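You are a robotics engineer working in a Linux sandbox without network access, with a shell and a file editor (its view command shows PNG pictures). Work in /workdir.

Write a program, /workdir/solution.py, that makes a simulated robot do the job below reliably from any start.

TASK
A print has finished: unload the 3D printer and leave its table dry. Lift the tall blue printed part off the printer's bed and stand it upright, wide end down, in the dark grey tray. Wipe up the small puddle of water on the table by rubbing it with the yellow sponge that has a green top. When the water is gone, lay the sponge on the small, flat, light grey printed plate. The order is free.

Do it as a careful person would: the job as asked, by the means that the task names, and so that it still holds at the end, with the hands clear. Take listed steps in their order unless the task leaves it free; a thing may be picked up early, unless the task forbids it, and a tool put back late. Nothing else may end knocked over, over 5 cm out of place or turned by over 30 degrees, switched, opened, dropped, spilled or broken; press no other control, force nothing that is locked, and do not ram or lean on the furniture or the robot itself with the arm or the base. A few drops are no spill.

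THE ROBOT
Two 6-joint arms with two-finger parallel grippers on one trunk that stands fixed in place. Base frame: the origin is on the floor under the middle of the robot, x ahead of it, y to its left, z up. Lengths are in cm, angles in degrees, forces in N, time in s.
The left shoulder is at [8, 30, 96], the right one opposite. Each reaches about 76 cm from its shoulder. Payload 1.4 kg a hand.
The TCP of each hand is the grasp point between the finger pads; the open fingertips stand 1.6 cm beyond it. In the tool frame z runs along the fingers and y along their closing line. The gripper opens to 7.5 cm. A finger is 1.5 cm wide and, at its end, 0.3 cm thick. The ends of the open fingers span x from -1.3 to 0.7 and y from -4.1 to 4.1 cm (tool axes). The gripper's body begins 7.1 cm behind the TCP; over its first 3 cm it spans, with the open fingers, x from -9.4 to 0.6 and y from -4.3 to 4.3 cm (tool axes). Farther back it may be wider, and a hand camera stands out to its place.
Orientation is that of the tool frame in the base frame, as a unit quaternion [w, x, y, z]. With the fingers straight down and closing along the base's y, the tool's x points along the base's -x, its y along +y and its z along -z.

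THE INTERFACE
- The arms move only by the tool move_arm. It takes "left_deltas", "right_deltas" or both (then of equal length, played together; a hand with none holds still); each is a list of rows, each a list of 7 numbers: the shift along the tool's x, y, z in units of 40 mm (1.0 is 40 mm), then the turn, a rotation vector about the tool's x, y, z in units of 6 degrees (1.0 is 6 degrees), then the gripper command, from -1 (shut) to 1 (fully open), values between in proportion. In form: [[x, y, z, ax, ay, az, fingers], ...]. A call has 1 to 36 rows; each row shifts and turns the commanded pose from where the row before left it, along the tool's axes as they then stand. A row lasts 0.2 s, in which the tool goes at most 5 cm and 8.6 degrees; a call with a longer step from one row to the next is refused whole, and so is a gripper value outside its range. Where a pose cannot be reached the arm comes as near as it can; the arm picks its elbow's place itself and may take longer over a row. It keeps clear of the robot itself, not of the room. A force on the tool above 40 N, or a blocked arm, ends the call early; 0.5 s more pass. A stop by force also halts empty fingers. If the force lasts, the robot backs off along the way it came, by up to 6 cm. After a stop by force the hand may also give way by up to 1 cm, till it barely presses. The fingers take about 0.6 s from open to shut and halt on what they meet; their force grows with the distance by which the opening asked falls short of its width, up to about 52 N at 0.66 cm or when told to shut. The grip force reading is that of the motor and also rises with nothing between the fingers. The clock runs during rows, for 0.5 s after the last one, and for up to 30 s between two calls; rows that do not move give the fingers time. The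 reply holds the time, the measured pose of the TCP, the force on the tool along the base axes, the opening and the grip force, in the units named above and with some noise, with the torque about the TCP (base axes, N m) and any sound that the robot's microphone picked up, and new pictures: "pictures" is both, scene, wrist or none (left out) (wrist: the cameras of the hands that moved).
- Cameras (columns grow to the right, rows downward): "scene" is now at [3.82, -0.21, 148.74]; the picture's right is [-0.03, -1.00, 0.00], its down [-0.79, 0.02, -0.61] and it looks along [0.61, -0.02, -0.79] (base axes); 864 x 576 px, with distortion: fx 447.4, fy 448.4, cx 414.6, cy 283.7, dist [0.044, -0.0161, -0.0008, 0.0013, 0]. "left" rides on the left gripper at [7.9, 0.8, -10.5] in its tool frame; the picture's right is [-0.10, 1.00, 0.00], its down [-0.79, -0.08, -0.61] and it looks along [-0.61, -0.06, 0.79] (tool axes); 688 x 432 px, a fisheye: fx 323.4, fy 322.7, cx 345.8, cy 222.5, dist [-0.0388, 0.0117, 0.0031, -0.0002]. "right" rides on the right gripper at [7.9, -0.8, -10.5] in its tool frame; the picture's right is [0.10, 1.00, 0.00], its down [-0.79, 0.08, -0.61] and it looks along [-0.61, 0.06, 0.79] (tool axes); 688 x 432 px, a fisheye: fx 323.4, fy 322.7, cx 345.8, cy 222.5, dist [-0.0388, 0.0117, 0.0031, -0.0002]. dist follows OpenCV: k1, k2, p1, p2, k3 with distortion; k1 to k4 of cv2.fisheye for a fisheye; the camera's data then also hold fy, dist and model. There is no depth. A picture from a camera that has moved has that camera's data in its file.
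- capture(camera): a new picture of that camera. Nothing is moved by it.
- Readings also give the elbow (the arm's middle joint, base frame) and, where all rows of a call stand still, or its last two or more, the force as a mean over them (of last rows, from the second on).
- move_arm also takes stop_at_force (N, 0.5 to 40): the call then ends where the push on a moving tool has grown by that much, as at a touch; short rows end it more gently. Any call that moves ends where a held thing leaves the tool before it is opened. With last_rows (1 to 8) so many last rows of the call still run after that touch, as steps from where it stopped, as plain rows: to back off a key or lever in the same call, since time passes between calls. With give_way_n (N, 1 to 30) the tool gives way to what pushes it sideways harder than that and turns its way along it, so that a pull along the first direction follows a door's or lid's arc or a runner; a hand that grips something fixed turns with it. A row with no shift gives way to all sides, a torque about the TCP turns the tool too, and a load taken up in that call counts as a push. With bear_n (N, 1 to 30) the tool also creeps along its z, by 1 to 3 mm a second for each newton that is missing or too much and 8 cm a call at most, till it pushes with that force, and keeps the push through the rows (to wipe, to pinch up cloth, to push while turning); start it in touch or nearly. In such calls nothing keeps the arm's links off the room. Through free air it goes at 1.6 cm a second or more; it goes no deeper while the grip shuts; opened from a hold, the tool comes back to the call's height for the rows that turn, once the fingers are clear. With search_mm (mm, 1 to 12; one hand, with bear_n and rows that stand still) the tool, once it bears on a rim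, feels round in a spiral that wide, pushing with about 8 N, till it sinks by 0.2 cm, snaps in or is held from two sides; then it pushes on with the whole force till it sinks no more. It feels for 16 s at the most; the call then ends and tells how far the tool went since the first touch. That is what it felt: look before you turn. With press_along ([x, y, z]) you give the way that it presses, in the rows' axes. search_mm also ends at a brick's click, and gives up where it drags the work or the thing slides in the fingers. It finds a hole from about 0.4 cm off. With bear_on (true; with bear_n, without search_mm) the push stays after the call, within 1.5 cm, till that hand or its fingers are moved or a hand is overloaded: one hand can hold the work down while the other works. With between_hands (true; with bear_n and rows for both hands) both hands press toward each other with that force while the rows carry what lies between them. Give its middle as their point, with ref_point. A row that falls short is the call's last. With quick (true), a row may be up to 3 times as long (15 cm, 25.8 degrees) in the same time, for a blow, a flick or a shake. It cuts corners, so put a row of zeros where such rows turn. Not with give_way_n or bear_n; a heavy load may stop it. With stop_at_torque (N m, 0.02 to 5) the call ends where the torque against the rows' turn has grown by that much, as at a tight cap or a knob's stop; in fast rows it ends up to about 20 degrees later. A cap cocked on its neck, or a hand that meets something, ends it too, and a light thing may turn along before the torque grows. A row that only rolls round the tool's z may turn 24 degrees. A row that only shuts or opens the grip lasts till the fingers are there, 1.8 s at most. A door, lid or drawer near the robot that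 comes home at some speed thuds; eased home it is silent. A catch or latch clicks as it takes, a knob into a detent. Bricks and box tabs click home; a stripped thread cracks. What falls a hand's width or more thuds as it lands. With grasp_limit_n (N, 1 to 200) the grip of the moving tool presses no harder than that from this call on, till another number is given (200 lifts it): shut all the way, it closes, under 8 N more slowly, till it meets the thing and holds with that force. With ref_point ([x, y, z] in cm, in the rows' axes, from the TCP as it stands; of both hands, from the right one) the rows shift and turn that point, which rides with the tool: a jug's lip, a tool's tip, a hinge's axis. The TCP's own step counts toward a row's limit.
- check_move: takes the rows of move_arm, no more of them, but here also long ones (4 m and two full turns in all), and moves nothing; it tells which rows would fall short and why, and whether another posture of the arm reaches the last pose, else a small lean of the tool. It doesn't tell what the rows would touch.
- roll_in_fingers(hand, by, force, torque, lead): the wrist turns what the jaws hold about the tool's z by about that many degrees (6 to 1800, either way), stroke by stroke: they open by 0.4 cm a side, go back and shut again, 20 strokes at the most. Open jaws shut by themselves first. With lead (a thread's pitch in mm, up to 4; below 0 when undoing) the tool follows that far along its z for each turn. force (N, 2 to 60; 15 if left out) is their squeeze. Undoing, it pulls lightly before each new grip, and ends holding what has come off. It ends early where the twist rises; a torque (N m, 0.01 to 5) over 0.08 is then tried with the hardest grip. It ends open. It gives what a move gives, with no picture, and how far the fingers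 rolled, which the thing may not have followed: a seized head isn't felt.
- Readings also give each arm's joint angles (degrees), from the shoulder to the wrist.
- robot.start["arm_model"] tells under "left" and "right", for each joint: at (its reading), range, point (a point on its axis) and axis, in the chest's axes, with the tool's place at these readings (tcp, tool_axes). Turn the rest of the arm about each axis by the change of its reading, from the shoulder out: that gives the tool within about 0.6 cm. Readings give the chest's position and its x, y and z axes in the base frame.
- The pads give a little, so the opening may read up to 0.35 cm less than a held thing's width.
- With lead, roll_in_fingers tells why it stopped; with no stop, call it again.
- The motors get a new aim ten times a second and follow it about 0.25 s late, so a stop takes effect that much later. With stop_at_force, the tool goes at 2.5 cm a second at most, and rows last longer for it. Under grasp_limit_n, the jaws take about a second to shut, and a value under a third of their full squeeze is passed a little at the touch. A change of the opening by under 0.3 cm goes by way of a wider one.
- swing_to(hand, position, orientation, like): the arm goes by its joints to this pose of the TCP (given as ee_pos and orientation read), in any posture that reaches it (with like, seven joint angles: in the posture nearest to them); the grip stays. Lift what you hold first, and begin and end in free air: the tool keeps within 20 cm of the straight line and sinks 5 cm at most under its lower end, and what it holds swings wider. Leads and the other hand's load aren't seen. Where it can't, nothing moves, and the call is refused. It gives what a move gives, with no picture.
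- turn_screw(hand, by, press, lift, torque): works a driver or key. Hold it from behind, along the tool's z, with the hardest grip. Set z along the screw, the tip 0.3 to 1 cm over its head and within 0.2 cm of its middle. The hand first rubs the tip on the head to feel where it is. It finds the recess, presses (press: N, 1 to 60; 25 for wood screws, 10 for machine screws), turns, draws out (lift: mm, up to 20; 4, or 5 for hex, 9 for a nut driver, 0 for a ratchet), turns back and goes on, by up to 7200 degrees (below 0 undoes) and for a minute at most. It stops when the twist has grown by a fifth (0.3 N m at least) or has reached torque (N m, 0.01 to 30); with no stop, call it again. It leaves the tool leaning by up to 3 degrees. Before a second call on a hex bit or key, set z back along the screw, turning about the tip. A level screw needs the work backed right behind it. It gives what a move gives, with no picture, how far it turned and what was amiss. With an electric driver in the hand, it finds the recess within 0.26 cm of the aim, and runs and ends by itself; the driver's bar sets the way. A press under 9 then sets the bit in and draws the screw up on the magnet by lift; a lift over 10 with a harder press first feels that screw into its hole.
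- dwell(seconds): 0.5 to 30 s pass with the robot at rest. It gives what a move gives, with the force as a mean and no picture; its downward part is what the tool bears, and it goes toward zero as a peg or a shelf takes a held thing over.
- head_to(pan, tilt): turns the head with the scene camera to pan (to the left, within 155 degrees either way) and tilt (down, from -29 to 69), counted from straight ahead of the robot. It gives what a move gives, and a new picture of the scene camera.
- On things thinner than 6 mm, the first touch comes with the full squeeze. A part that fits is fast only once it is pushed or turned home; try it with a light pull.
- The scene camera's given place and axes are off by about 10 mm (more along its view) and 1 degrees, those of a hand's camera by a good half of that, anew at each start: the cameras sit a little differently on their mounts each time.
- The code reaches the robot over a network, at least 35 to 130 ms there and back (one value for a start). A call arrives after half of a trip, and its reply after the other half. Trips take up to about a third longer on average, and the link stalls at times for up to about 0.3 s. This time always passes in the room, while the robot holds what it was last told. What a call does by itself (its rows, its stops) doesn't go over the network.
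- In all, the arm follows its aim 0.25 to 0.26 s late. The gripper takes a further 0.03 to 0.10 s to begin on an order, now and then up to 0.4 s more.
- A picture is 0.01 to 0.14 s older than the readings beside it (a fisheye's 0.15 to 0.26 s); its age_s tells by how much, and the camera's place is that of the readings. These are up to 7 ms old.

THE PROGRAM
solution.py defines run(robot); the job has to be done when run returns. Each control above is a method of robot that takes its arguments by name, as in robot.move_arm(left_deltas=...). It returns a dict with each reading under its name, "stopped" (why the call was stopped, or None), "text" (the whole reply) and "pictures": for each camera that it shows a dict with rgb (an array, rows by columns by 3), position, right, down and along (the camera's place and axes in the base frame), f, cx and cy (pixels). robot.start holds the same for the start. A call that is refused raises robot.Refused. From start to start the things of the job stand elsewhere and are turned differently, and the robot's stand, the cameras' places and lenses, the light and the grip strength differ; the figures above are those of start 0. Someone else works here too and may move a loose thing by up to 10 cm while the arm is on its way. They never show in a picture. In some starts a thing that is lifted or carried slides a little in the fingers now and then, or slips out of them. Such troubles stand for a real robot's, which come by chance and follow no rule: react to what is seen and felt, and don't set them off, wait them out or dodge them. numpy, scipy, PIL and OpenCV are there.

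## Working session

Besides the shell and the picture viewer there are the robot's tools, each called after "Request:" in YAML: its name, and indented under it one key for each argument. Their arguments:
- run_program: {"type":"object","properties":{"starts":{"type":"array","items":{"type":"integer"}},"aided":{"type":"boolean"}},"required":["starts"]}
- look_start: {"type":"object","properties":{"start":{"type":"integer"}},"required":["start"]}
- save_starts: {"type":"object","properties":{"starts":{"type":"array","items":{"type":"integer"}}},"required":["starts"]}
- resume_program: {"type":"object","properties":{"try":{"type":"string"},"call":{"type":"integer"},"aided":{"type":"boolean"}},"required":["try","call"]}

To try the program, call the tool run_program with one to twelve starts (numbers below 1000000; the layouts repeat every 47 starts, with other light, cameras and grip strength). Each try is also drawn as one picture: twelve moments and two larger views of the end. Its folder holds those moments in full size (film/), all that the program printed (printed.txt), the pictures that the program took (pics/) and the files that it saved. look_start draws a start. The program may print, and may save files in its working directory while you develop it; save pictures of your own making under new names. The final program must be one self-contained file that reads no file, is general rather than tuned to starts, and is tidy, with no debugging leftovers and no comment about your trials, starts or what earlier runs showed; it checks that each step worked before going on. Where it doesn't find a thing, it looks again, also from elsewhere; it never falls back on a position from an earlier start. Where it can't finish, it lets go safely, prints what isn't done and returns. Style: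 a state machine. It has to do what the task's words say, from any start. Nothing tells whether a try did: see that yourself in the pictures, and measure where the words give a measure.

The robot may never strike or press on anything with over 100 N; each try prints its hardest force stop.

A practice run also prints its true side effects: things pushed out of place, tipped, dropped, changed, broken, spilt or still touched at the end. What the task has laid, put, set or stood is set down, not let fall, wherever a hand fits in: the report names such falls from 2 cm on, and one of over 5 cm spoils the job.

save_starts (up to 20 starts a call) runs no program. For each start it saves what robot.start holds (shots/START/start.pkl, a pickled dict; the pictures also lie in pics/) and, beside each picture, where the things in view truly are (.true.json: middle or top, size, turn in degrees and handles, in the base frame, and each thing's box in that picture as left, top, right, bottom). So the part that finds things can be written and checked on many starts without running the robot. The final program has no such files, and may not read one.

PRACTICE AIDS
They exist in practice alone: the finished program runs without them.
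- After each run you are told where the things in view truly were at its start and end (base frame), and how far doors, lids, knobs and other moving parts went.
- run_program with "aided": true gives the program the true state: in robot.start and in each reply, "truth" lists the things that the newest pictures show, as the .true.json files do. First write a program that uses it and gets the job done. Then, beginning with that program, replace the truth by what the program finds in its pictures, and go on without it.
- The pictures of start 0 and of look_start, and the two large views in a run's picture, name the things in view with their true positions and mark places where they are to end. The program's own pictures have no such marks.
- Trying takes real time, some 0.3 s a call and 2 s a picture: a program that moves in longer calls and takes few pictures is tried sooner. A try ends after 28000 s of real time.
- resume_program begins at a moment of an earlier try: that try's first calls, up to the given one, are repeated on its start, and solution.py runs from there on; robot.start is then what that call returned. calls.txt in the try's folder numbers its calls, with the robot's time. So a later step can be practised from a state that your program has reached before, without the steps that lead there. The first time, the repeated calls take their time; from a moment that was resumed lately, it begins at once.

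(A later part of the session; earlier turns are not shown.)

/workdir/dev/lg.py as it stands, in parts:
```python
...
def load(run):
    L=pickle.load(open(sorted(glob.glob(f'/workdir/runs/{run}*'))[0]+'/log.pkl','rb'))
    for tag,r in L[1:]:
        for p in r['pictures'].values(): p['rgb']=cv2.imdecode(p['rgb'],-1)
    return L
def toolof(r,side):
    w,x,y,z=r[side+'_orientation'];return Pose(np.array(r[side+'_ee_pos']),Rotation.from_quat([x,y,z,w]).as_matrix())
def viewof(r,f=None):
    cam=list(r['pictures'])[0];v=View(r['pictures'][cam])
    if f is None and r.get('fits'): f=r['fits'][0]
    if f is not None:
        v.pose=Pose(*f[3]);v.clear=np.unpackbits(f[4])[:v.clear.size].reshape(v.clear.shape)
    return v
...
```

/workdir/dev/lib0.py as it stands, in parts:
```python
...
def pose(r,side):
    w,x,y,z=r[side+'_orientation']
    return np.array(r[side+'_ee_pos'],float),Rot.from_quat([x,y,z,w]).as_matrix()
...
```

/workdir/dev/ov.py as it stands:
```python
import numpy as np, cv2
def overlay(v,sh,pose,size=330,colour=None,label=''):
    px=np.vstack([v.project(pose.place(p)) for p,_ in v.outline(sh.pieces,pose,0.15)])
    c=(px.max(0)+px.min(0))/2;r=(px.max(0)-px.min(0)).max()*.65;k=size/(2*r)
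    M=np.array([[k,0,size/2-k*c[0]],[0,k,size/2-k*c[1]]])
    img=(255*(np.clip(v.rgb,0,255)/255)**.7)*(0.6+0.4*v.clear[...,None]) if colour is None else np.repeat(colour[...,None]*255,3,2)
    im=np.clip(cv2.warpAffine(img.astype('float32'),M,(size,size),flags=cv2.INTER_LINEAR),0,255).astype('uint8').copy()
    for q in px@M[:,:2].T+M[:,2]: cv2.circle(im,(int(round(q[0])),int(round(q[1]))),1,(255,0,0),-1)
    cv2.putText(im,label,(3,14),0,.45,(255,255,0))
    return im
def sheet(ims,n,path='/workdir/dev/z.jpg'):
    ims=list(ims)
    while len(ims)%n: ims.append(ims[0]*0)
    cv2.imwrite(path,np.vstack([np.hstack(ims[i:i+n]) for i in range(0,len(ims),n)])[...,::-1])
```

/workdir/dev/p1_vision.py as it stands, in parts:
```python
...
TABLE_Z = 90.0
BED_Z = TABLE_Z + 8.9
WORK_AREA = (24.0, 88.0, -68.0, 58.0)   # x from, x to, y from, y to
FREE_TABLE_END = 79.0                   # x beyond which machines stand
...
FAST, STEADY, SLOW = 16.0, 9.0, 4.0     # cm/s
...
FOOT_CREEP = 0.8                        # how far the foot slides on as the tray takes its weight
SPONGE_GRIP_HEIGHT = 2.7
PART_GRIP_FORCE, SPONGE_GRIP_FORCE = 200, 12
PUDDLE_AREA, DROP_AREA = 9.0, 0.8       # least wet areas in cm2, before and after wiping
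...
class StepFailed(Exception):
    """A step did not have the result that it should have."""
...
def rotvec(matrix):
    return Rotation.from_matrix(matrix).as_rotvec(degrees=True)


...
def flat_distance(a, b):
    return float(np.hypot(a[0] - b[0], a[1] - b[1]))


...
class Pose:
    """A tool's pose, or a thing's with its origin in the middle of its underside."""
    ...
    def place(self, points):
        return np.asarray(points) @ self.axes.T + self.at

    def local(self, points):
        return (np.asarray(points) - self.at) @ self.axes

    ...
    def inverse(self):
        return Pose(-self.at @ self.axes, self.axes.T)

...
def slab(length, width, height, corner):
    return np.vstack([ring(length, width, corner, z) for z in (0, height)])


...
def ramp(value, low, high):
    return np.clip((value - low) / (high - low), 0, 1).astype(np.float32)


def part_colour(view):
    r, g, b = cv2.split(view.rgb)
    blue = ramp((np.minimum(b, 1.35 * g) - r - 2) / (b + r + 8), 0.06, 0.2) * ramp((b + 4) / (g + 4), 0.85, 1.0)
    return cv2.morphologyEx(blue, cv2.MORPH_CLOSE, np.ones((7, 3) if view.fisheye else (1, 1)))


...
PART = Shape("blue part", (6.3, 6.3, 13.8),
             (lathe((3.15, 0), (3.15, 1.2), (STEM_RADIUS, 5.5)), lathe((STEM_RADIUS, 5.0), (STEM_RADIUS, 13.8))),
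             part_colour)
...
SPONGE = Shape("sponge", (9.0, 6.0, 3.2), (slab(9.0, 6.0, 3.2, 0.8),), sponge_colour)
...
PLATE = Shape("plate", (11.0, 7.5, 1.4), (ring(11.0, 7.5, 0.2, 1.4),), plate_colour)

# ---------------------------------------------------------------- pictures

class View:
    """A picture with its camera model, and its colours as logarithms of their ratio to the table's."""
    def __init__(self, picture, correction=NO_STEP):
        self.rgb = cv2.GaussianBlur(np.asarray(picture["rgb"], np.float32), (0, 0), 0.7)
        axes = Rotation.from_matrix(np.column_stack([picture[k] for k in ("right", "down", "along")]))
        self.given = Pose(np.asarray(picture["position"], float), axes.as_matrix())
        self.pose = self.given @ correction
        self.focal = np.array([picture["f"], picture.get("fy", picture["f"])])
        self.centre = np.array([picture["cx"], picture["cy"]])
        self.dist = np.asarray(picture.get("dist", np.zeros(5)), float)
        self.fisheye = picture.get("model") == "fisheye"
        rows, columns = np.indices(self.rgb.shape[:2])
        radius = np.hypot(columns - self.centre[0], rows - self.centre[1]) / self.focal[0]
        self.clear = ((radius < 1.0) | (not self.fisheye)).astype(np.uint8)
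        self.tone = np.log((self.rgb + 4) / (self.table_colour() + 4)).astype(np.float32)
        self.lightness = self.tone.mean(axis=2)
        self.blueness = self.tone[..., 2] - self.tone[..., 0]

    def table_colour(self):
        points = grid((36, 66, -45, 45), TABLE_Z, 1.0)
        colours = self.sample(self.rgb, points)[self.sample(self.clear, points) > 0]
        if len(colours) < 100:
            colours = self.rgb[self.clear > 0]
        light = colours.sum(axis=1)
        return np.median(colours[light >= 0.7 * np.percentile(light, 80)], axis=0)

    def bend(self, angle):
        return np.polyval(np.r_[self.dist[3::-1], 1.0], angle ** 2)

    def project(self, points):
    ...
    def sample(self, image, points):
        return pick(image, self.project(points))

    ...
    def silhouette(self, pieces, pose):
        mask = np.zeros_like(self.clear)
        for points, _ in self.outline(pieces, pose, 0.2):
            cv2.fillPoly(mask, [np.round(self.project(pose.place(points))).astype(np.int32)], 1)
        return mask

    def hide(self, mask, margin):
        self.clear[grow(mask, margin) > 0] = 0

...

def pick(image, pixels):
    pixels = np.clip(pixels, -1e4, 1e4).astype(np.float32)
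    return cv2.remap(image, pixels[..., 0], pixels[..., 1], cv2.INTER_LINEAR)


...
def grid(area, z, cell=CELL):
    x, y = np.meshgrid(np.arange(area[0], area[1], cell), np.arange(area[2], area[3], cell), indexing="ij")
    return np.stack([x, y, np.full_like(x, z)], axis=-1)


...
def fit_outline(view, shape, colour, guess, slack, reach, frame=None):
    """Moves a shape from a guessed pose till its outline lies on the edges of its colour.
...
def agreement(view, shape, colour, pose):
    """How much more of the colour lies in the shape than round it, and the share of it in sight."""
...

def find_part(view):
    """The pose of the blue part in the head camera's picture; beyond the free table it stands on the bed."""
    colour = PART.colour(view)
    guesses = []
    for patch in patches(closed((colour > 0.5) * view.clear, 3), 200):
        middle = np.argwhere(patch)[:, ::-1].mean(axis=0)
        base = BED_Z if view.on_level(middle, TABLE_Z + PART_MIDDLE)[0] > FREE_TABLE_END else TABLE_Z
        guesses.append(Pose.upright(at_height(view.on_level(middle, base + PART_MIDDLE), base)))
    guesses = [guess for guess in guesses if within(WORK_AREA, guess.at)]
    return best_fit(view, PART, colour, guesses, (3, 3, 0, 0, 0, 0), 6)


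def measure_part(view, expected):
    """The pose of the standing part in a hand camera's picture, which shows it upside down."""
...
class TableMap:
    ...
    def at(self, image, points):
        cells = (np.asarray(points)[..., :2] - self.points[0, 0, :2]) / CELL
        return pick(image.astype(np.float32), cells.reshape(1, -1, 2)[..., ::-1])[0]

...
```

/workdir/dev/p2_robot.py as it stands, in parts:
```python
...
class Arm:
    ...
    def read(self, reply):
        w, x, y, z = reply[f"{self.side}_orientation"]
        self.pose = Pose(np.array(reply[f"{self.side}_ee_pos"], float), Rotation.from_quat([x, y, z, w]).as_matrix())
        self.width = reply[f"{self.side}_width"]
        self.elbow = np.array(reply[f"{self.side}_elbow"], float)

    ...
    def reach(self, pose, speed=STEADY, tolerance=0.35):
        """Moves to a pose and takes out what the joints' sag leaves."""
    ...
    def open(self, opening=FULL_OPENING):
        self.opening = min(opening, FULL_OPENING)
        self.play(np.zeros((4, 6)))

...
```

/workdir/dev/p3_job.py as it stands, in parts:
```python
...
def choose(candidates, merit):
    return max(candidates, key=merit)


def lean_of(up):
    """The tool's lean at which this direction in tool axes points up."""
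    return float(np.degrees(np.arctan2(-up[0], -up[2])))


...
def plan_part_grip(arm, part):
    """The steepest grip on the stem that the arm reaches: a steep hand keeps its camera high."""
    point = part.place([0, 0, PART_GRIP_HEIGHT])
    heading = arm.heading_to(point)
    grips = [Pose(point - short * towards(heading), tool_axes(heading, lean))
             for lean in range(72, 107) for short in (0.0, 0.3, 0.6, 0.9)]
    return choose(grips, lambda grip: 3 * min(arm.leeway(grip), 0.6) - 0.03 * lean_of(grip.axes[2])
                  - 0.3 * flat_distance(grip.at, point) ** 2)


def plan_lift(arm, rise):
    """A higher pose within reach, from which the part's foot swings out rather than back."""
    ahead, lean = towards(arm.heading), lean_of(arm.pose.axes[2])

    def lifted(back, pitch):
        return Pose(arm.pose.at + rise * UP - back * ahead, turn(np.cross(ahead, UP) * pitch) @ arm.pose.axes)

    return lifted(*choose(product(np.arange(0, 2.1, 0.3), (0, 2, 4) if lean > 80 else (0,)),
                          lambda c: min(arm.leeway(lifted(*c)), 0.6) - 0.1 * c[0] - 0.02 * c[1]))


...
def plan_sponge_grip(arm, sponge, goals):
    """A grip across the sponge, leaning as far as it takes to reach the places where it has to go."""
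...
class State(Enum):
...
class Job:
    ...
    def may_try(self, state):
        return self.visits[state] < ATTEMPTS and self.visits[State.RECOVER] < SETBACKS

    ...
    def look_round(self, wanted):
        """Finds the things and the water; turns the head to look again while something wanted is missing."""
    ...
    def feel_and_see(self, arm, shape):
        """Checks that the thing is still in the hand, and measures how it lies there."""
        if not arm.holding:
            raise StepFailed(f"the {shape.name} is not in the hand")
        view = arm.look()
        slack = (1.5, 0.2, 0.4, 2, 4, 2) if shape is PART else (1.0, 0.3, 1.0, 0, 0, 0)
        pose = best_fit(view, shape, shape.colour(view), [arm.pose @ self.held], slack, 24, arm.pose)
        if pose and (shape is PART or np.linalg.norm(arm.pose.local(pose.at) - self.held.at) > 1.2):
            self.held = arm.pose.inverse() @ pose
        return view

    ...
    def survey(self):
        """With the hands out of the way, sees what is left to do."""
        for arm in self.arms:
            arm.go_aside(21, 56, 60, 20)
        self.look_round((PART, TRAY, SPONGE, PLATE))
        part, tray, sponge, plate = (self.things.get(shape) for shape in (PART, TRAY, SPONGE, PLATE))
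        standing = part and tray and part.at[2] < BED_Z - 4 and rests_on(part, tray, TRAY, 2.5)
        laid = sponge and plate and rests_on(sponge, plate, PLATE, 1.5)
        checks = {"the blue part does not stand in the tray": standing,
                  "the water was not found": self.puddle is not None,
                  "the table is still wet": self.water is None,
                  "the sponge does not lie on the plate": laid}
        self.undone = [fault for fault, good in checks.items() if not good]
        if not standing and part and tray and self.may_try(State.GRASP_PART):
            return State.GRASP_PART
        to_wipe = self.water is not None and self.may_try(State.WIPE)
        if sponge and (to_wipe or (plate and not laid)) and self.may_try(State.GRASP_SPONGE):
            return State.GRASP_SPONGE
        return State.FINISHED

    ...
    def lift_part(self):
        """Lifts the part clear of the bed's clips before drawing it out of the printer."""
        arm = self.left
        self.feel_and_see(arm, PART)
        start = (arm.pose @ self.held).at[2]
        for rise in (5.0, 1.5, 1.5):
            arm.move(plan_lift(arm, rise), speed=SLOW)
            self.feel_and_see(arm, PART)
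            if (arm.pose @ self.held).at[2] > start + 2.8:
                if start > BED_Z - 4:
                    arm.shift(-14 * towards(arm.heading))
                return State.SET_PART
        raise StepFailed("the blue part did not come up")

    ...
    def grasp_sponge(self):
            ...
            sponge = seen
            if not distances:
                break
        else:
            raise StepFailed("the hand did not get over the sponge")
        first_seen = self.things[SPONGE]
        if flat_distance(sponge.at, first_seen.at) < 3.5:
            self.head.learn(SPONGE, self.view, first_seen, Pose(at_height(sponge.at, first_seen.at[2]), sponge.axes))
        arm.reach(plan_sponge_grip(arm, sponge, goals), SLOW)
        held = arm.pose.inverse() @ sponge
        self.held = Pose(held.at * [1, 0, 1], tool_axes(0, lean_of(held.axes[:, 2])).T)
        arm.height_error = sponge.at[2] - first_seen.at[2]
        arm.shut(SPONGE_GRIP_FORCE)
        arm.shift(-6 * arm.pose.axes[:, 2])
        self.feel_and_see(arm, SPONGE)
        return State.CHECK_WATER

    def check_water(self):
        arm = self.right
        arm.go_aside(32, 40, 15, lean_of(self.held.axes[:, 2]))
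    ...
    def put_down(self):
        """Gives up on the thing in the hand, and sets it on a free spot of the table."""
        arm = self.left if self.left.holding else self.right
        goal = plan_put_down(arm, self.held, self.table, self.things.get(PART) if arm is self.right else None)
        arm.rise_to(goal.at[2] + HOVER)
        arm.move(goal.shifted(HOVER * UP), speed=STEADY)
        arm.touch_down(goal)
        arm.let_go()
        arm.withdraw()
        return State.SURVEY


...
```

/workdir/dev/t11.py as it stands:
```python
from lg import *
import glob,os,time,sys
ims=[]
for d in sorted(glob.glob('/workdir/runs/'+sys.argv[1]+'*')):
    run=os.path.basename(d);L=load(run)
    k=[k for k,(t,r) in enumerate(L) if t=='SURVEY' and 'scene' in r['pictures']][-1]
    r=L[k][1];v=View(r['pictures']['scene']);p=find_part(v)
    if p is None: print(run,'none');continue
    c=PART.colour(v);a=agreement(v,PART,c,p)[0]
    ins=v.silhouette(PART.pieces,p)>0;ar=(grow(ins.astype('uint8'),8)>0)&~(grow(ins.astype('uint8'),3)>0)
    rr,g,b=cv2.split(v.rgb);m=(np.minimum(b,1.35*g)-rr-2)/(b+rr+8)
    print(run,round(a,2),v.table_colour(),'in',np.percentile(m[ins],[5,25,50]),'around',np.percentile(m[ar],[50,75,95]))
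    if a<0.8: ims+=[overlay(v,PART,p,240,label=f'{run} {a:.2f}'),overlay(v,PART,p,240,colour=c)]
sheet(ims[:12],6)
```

View /workdir/dev/z.jpg

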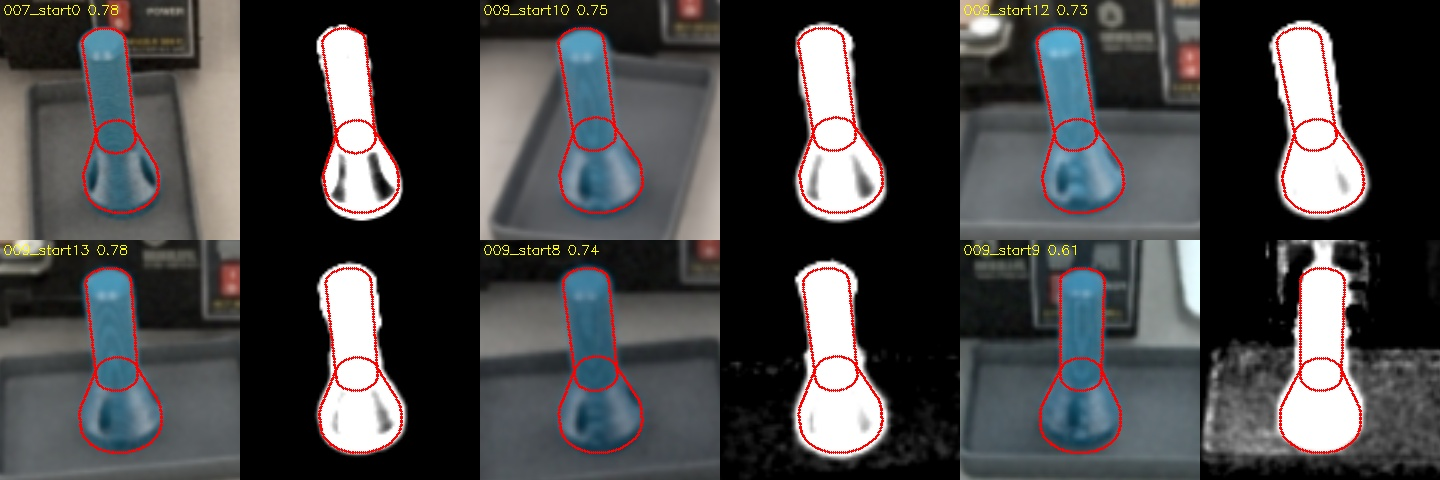

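```bash
cd /workdir/dev; cat > ed.py <<'E'
V,R,J='/workdir/dev/p1_vision.py','/workdir/dev/p2_robot.py','/workdir/dev/p3_job.py'
def sub(path,old,new):
    s=open(path).read();assert s.count(old)==1,(path,old,s.count(old));open(path,'w').write(s.replace(old,new))
def between(path,a,b,new):
    s=open(path).read();i=s.index(a);j=s.index(b,i);open(path,'w').write(s[:i]+new+s[j:])
E
python3 - <<'E'
from ed import *
sub(V,'''    r, g, b = cv2.split(view.rgb)
    blue = ramp((np.minimum(b, 1.35 * g) - r - 2) / (b + r + 8), 0.06, 0.2) * ramp((b + 4) / (g + 4), 0.85, 1.0)''','''    r, g, b = cv2.split(view.balanced)
    blue = ramp((np.minimum(b, 1.35 * g) - r - 2) / (b + r + 8), 0.07, 0.21) * ramp((b + 4) / (g + 4), 0.85, 1.0)''')
between(V,"        self.tone = np.log(","    def bend",'''        points = grid((36, 66, -45, 45), TABLE_Z, 1.0)
        table = self.sample(self.rgb, points)[self.sample(self.clear, points) > 0]
        sees_table = len(table) > 100
        white = light_colour(table if sees_table else self.rgb[self.clear > 0])
        self.balanced = self.rgb * np.float32(TABLE_TINT * white[0] / white if sees_table else 1)
        self.tone = np.log((self.rgb + 4) / (white + 4)).astype(np.float32)
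        self.lightness = self.tone.mean(axis=2)
        self.blueness = self.tone[..., 2] - self.tone[..., 0]

''')
sub(V,'''def pick(image, pixels):''','''def light_colour(colours):
    light = colours.sum(axis=1)
    return np.median(colours[light >= 0.7 * np.percentile(light, 80)], axis=0) + 1e-3


def pick(image, pixels):''')
sub(V,"BED_Z = TABLE_Z + 8.9\n","TABLE_TINT = np.array([1.0, 0.94, 0.87])\nBED_Z = TABLE_Z + 8.9\n")
sub(V,'''

# ---------------------------------------------------------------- pictures''','''BED_EDGE = slab(2.0, 12.0, 4.0, 0.1) + [-5.0, 0.0, -2.7]    # with its clip, as it lies from the part on the bed


# ---------------------------------------------------------------- pictures''')
sub(V,'''    colour = PART.colour(view)
    top = expected''','''    if on_bed(expected):
        view.hide(view.silhouette([BED_EDGE], expected), 3)
    colour = PART.colour(view)
    top = expected''')
sub(V,'''def find_part(view):''','''def on_bed(part):
    return part.at[2] > BED_Z - 4.5


def find_part(view):''')
sub(V,"SPONGE_GRIP_HEIGHT = 2.7\n","SPONGE_GRIP_HEIGHT = 2.2\nSPONGE_HOLD_WIDTH = 2.4                 # a sponge that is squeezed flatter than this is about to slip out\n")
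sub(J,"3 * min(arm.leeway(grip), 0.6) - 0.03 * lean_of(grip.axes[2])\n                  - 0.3 * flat_distance(grip.at, point) ** 2)","merit(grip))")
between(J,"    return choose(grips, lambda","def plan_lift",'''
    def merit(grip):
        leeway, lean = arm.leeway(grip), lean_of(grip.axes[2])
        return (3 * min(leeway, 0.4) + min(leeway, 0.6) - 0.03 * lean - 0.05 * max(lean - 100, 0)
                - 0.3 * flat_distance(grip.at, point) ** 2)

    return choose(grips, merit)


''')
sub(J,"part and tray and part.at[2] < BED_Z - 4 and","part and tray and not on_bed(part) and")
sub(J,'''        self.feel_and_see(arm, PART)
        start = (arm.pose @ self.held).at[2]
''','''        if not 2.3 < arm.width < 3.8:
            arm.open()
            raise StepFailed("the fingers did not close on the stem")
        start = arm.pose @ self.held
''')
sub(J,'''            if (arm.pose @ self.held).at[2] > start + 2.8:
                if start > BED_Z - 4:''','''            if (arm.pose @ self.held).at[2] > start.at[2] + 2.8:
                if on_bed(start):''')
sub(J,'''        arm.reach(plan_sponge_grip(arm, sponge, goals), SLOW)
''','''        arm.reach(plan_sponge_grip(arm, sponge, goals), SLOW, 0.3)
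''')
sub(J,'''        self.feel_and_see(arm, SPONGE)
        self.look_round((PLATE,))
''','''        self.feel_and_see(arm, SPONGE)
        self.look_round((PLATE,))
        if arm.width < SPONGE_HOLD_WIDTH and self.may_try(State.PUT_DOWN):
            return State.PUT_DOWN
''')
sub(J,'"""Gives up on the thing in the hand, and sets it on a free spot of the table."""','"""Sets the thing in the hand on a free spot of the table, to grip it anew or to give up on it."""')
sub(J,'''        if pose and (shape is PART or np.linalg.norm(arm.pose.local(pose.at) - self.held.at) > 1.2):
            self.held = arm.pose.inverse() @ pose
''','''        if pose and shape is PART:
            self.held = arm.pose.inverse() @ pose
''')
E
./build.sh; python3 t11.py 00[789] | cut -c1-20 | tr '\n' ' '; python3 - <<'E'
import sys;sys.path.insert(0,'/workdir/dev')
from lg import *
import glob,os
for d in sorted(glob.glob('/workdir/runs/009*')):
    run=os.path.basename(d);L=load(run);n=0
    for k,(t,r) in enumerate(L[1:40],1):
        if t=='GRASP_PART' and r['pictures'] and n<3:
            n+=1;f=r['fits'][0];v=viewof(r);e=Pose(*f[5][0]);p=measure_part(v,e)
            print(run,k,None if p is None else (p.place([0,0,11.2]),rotvec(p.axes)[:2],np.round(agreement(v,PART,PART.colour(v),p),2)),None if f[2] is None else (Pose(*f[2]).place([0,0,11.2]),rotvec(f[2][1])[:2]))
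# in-hand sponge fits
for d in sorted(glob.glob('/workdir/runs/009*')):
    run=os.path.basename(d);L=load(run);out=[]
    for k,(t,r) in enumerate(L[1:],1):
        for f in r.get('fits',[]):
            if f[0]=='sponge' and f[1] and r['right_width']<5 and f[2] is not None:
                tool=toolof(r,'right');out.append(str((tool.local(f[2][0])-(tool.local(f[5][0][0]) if not out else g0)).round(1)))
                if len(out)==1:g0=tool.local(f[5][0][0])
    print(run,*out)
E
```

```text
1327 ../solution.py
009_start10 16 (array([ 80.72,  28.55, 110.84]), array([ 2.25, -3.15]), array([0.92, 0.92])) (array([ 81.12,  28.5 , 111.08]), array([ 2.13, -3.43]))
009_start10 18 (array([ 80.82,  28.47, 111.11]), array([ 2.22, -2.59]), array([0.91, 0.89])) (array([ 80.89,  28.47, 111.15]), array([ 2.21, -3.17]))
009_start10 21 (array([ 80.57,  28.81, 110.81]), array([ 2.7 , -1.68]), array([0.93, 1.  ])) (array([ 80.57,  28.81, 110.81]), array([ 2.7 , -1.68]))
009_start12 16 (array([ 81.34,  28.6 , 111.82]), array([-1.83, -2.46]), array([0.86, 1.  ])) (array([ 81.33,  28.61, 111.82]), array([-1.96, -2.56]))
009_start12 21 (array([ 80.44,  28.34, 111.3 ]), array([-1.58, -0.71]), array([0.92, 1.  ])) (array([ 80.44,  28.34, 111.3 ]), array([-1.58, -0.71]))
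009_start12 25 (array([ 80.63,  28.24, 110.92]), array([-2.41, -1.86]), array([0.92, 1.  ])) (array([ 80.65,  28.23, 110.97]), array([-2.28, -2.11]))
009_start13 13 (array([ 76.11,  23.73, 112.13]), array([-3.09, -1.2 ]), array([0.88, 1.  ])) (array([ 76.12,  23.73, 112.13]), array([-3.03, -0.79]))
009_start13 16 (array([ 75.45,  23.81, 111.35]), array([-3.58, -4.18]), array([0.9 , 0.99])) (array([ 75.48,  23.81, 111.37]), array([-3.53, -4.31]))
009_start13 21 (array([ 75.8 ,  23.86, 111.35]), array([-2.61, -2.13]), array([0.9, 1. ])) (array([ 75.76,  23.87, 111.3 ]), array([-2.69, -2.37]))
009_start14 16 (array([ 81.45,  28.9 , 109.43]), array([ 3.06, -0.96]), array([0.88, 0.98])) (array([ 81.43,  28.9 , 109.44]), array([ 3.02, -1.35]))
009_start14 18 (array([ 81.44,  28.96, 109.58]), array([3.  , 1.44]), array([0.93, 1.  ])) (array([ 81.43,  28.96, 109.58]), array([3.02, 1.47]))
009_start14 23 (array([ 81.4 ,  28.52, 109.76]), array([2.92, 1.05]), array([0.9, 1. ])) (array([ 81.4 ,  28.52, 109.76]), array([2.94, 1.08]))
009_start3 16 (array([ 81.46,  24.04, 109.71]), array([-3.31, -0.32]), array([0.9 , 0.99])) (array([ 81.49,  24.04, 109.73]), array([-3.33, -0.8 ]))
009_start3 20 (array([ 81.31,  23.57, 109.73]), array([-2.77,  1.33]), array([0.93, 1.  ])) (array([ 81.32,  23.57, 109.74]), array([-2.77,  1.34]))
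009_start3 22 (array([ 81.2 ,  23.49, 109.68]), array([-3.05,  1.56]), array([0.9, 1. ])) (array([ 81.2 ,  23.49, 109.69]), array([-3.04,  1.48]))
009_start4 13 (array([ 82.37,  23.67, 106.39]), array([-1.91,  3.05]), array([0.9 , 0.76])) (array([ 82.21,  23.7 , 106.36]), array([-2.19,  2.03]))
009_start4 17 (array([ 83.12,  23.7 , 107.1 ]), array([-1.67,  5.62]), array([0.93, 1.  ])) (array([ 83.12,  23.7 , 107.1 ]), array([-1.67,  5.62]))
009_start4 21 None None
009_start8 13 (array([ 76.19,  23.81, 110.06]), array([ 0.39, -3.66]), array([0.88, 0.96])) (array([ 76.19,  23.8 , 110.06]), array([ 0.4 , -4.18]))
009_start8 16 (array([ 76.  ,  23.65, 109.97]), array([ 0.57, -4.57]), array([0.9, 1. ])) (array([ 76.01,  23.65, 109.97]), array([ 0.6 , -4.48]))
009_start8 18 (array([ 76.28,  23.4 , 109.94]), array([1.88, 0.42]), array([0.89, 1.  ])) (array([ 76.3 ,  23.4 , 109.97]), array([2.01, 1.11]))
009_start9 16 (array([ 80.89,  23.53, 110.53]), array([-1.52, -1.34]), array([0.89, 0.87])) (array([ 81.66,  23.43, 110.84]), array([-1.53, -1.83]))
009_start9 18 (array([ 80.88,  23.44, 110.48]), array([-0.4 ,  0.61]), array([0.93, 1.  ])) (array([ 80.88,  23.44, 110.48]), array([-0.39,  0.62]))
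009_start9 22 (array([ 80.83,  23.7 , 110.55]), array([-0.94,  0.31]), array([0.91, 1.  ])) (array([ 80.83,  23.7 , 110.55]), array([-0.93,  0.35]))
009_start10 [-0.3 -0.2  1.3] [-0.2 -0.2  1.2] [-0.2 -0.2  1.3] [-0.4 -0.1  1.4] [-0.3 -0.1  1.3]
009_start12 [0.1 0.  1.3] [ 0.2 -0.   1.3] [ 0.1 -0.   1.3] [ 0.  -0.   1.4]
009_start13 [-0.4 -0.   1.2] [-0.3  0.1  1.1] [-0.4  0.1  1.2] [-0.4  0.1  1.2]
009_start14 [0.5 0.2 2. ] [0.5 0.2 2. ] [0.5 0.2 2.1] [0.5 0.3 2.2]
009_start3 [0.3 0.2 1.8] [0.4 0.2 1.8] [0.3 0.2 1.9] [0.3 0.1 1.8]
009_start4 [ 0.  -0.1  1.5] [ 0.1 -0.1  1.5] [ 0.  -0.1  1.6] [ 0.1 -0.1  1.6]
009_start8 [-0.3  0.1  1.6] [-0.2  0.1  1.5] [-0.2  0.1  1.5] [-0.4  0.2  1.5]
009_start9 [ 0.1 -0.1  1.2] [ 0.  -0.1  1.3] [ 0.6 -0.8  2. ] [-0.6  0.2  1.4] [-0.6  0.2  1.4] [-0.5  0.   1.2]Traceback (most recent call last):
  File "/workdir/dev/t11.py", line 12, in <module>
    print(run,round(a,2),v.table_colour(),'in',np.percentile(m[ins],[5,25,50]),'around',np.percentile(m[ar],[50,75,95]))
                         ^^^^^^^^^^^^^^
AttributeError: 'View' object has no attribute 'table_colour'
```

```bash
cd /workdir/dev; sed -i 's/v.table_colour(),//' t11.py; python3 t11.py 00[789] | cut -c1-18 | tr '\n' ' '; python3 - <<'E'
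from lg import *
L=load('009_start4');r=L[21][1];f=r['fits'][0];v=viewof(r);e=Pose(*f[5][0]);p=measure_part(v,e)
c=PART.colour(v);q=fit_outline(v,PART,c,e,np.array((3,3,3,5,5,0.)),24)
print(e.at,v.pose.at,q and (q.place([0,0,11.2]),rotvec(q.axes),agreement(v,PART,c,q)))
sheet([overlay(v,PART,e,480),overlay(v,PART,q or e,480),overlay(v,PART,q or e,480,colour=c)],3)
E
```

```text
007_start0 0.79 in 007_start1 0.87 in 008_start2 0.89 in 008_start3 0.88 in 008_start4 0.82 in 008_start5 0.87 in 008_start6 0.85 in 008_start7 0.86 in 008_start8 none 008_start9 none 009_start10 0.75 i 009_start12 0.76 i 009_start13 0.79 i 009_start14 0.84 i 009_start3 0.89 in 009_start4 0.82 in 009_start8 0.8 in  009_start9 0.82 in [83.12 23.7  95.9 ] [74.6  25.21 95.86] None
```

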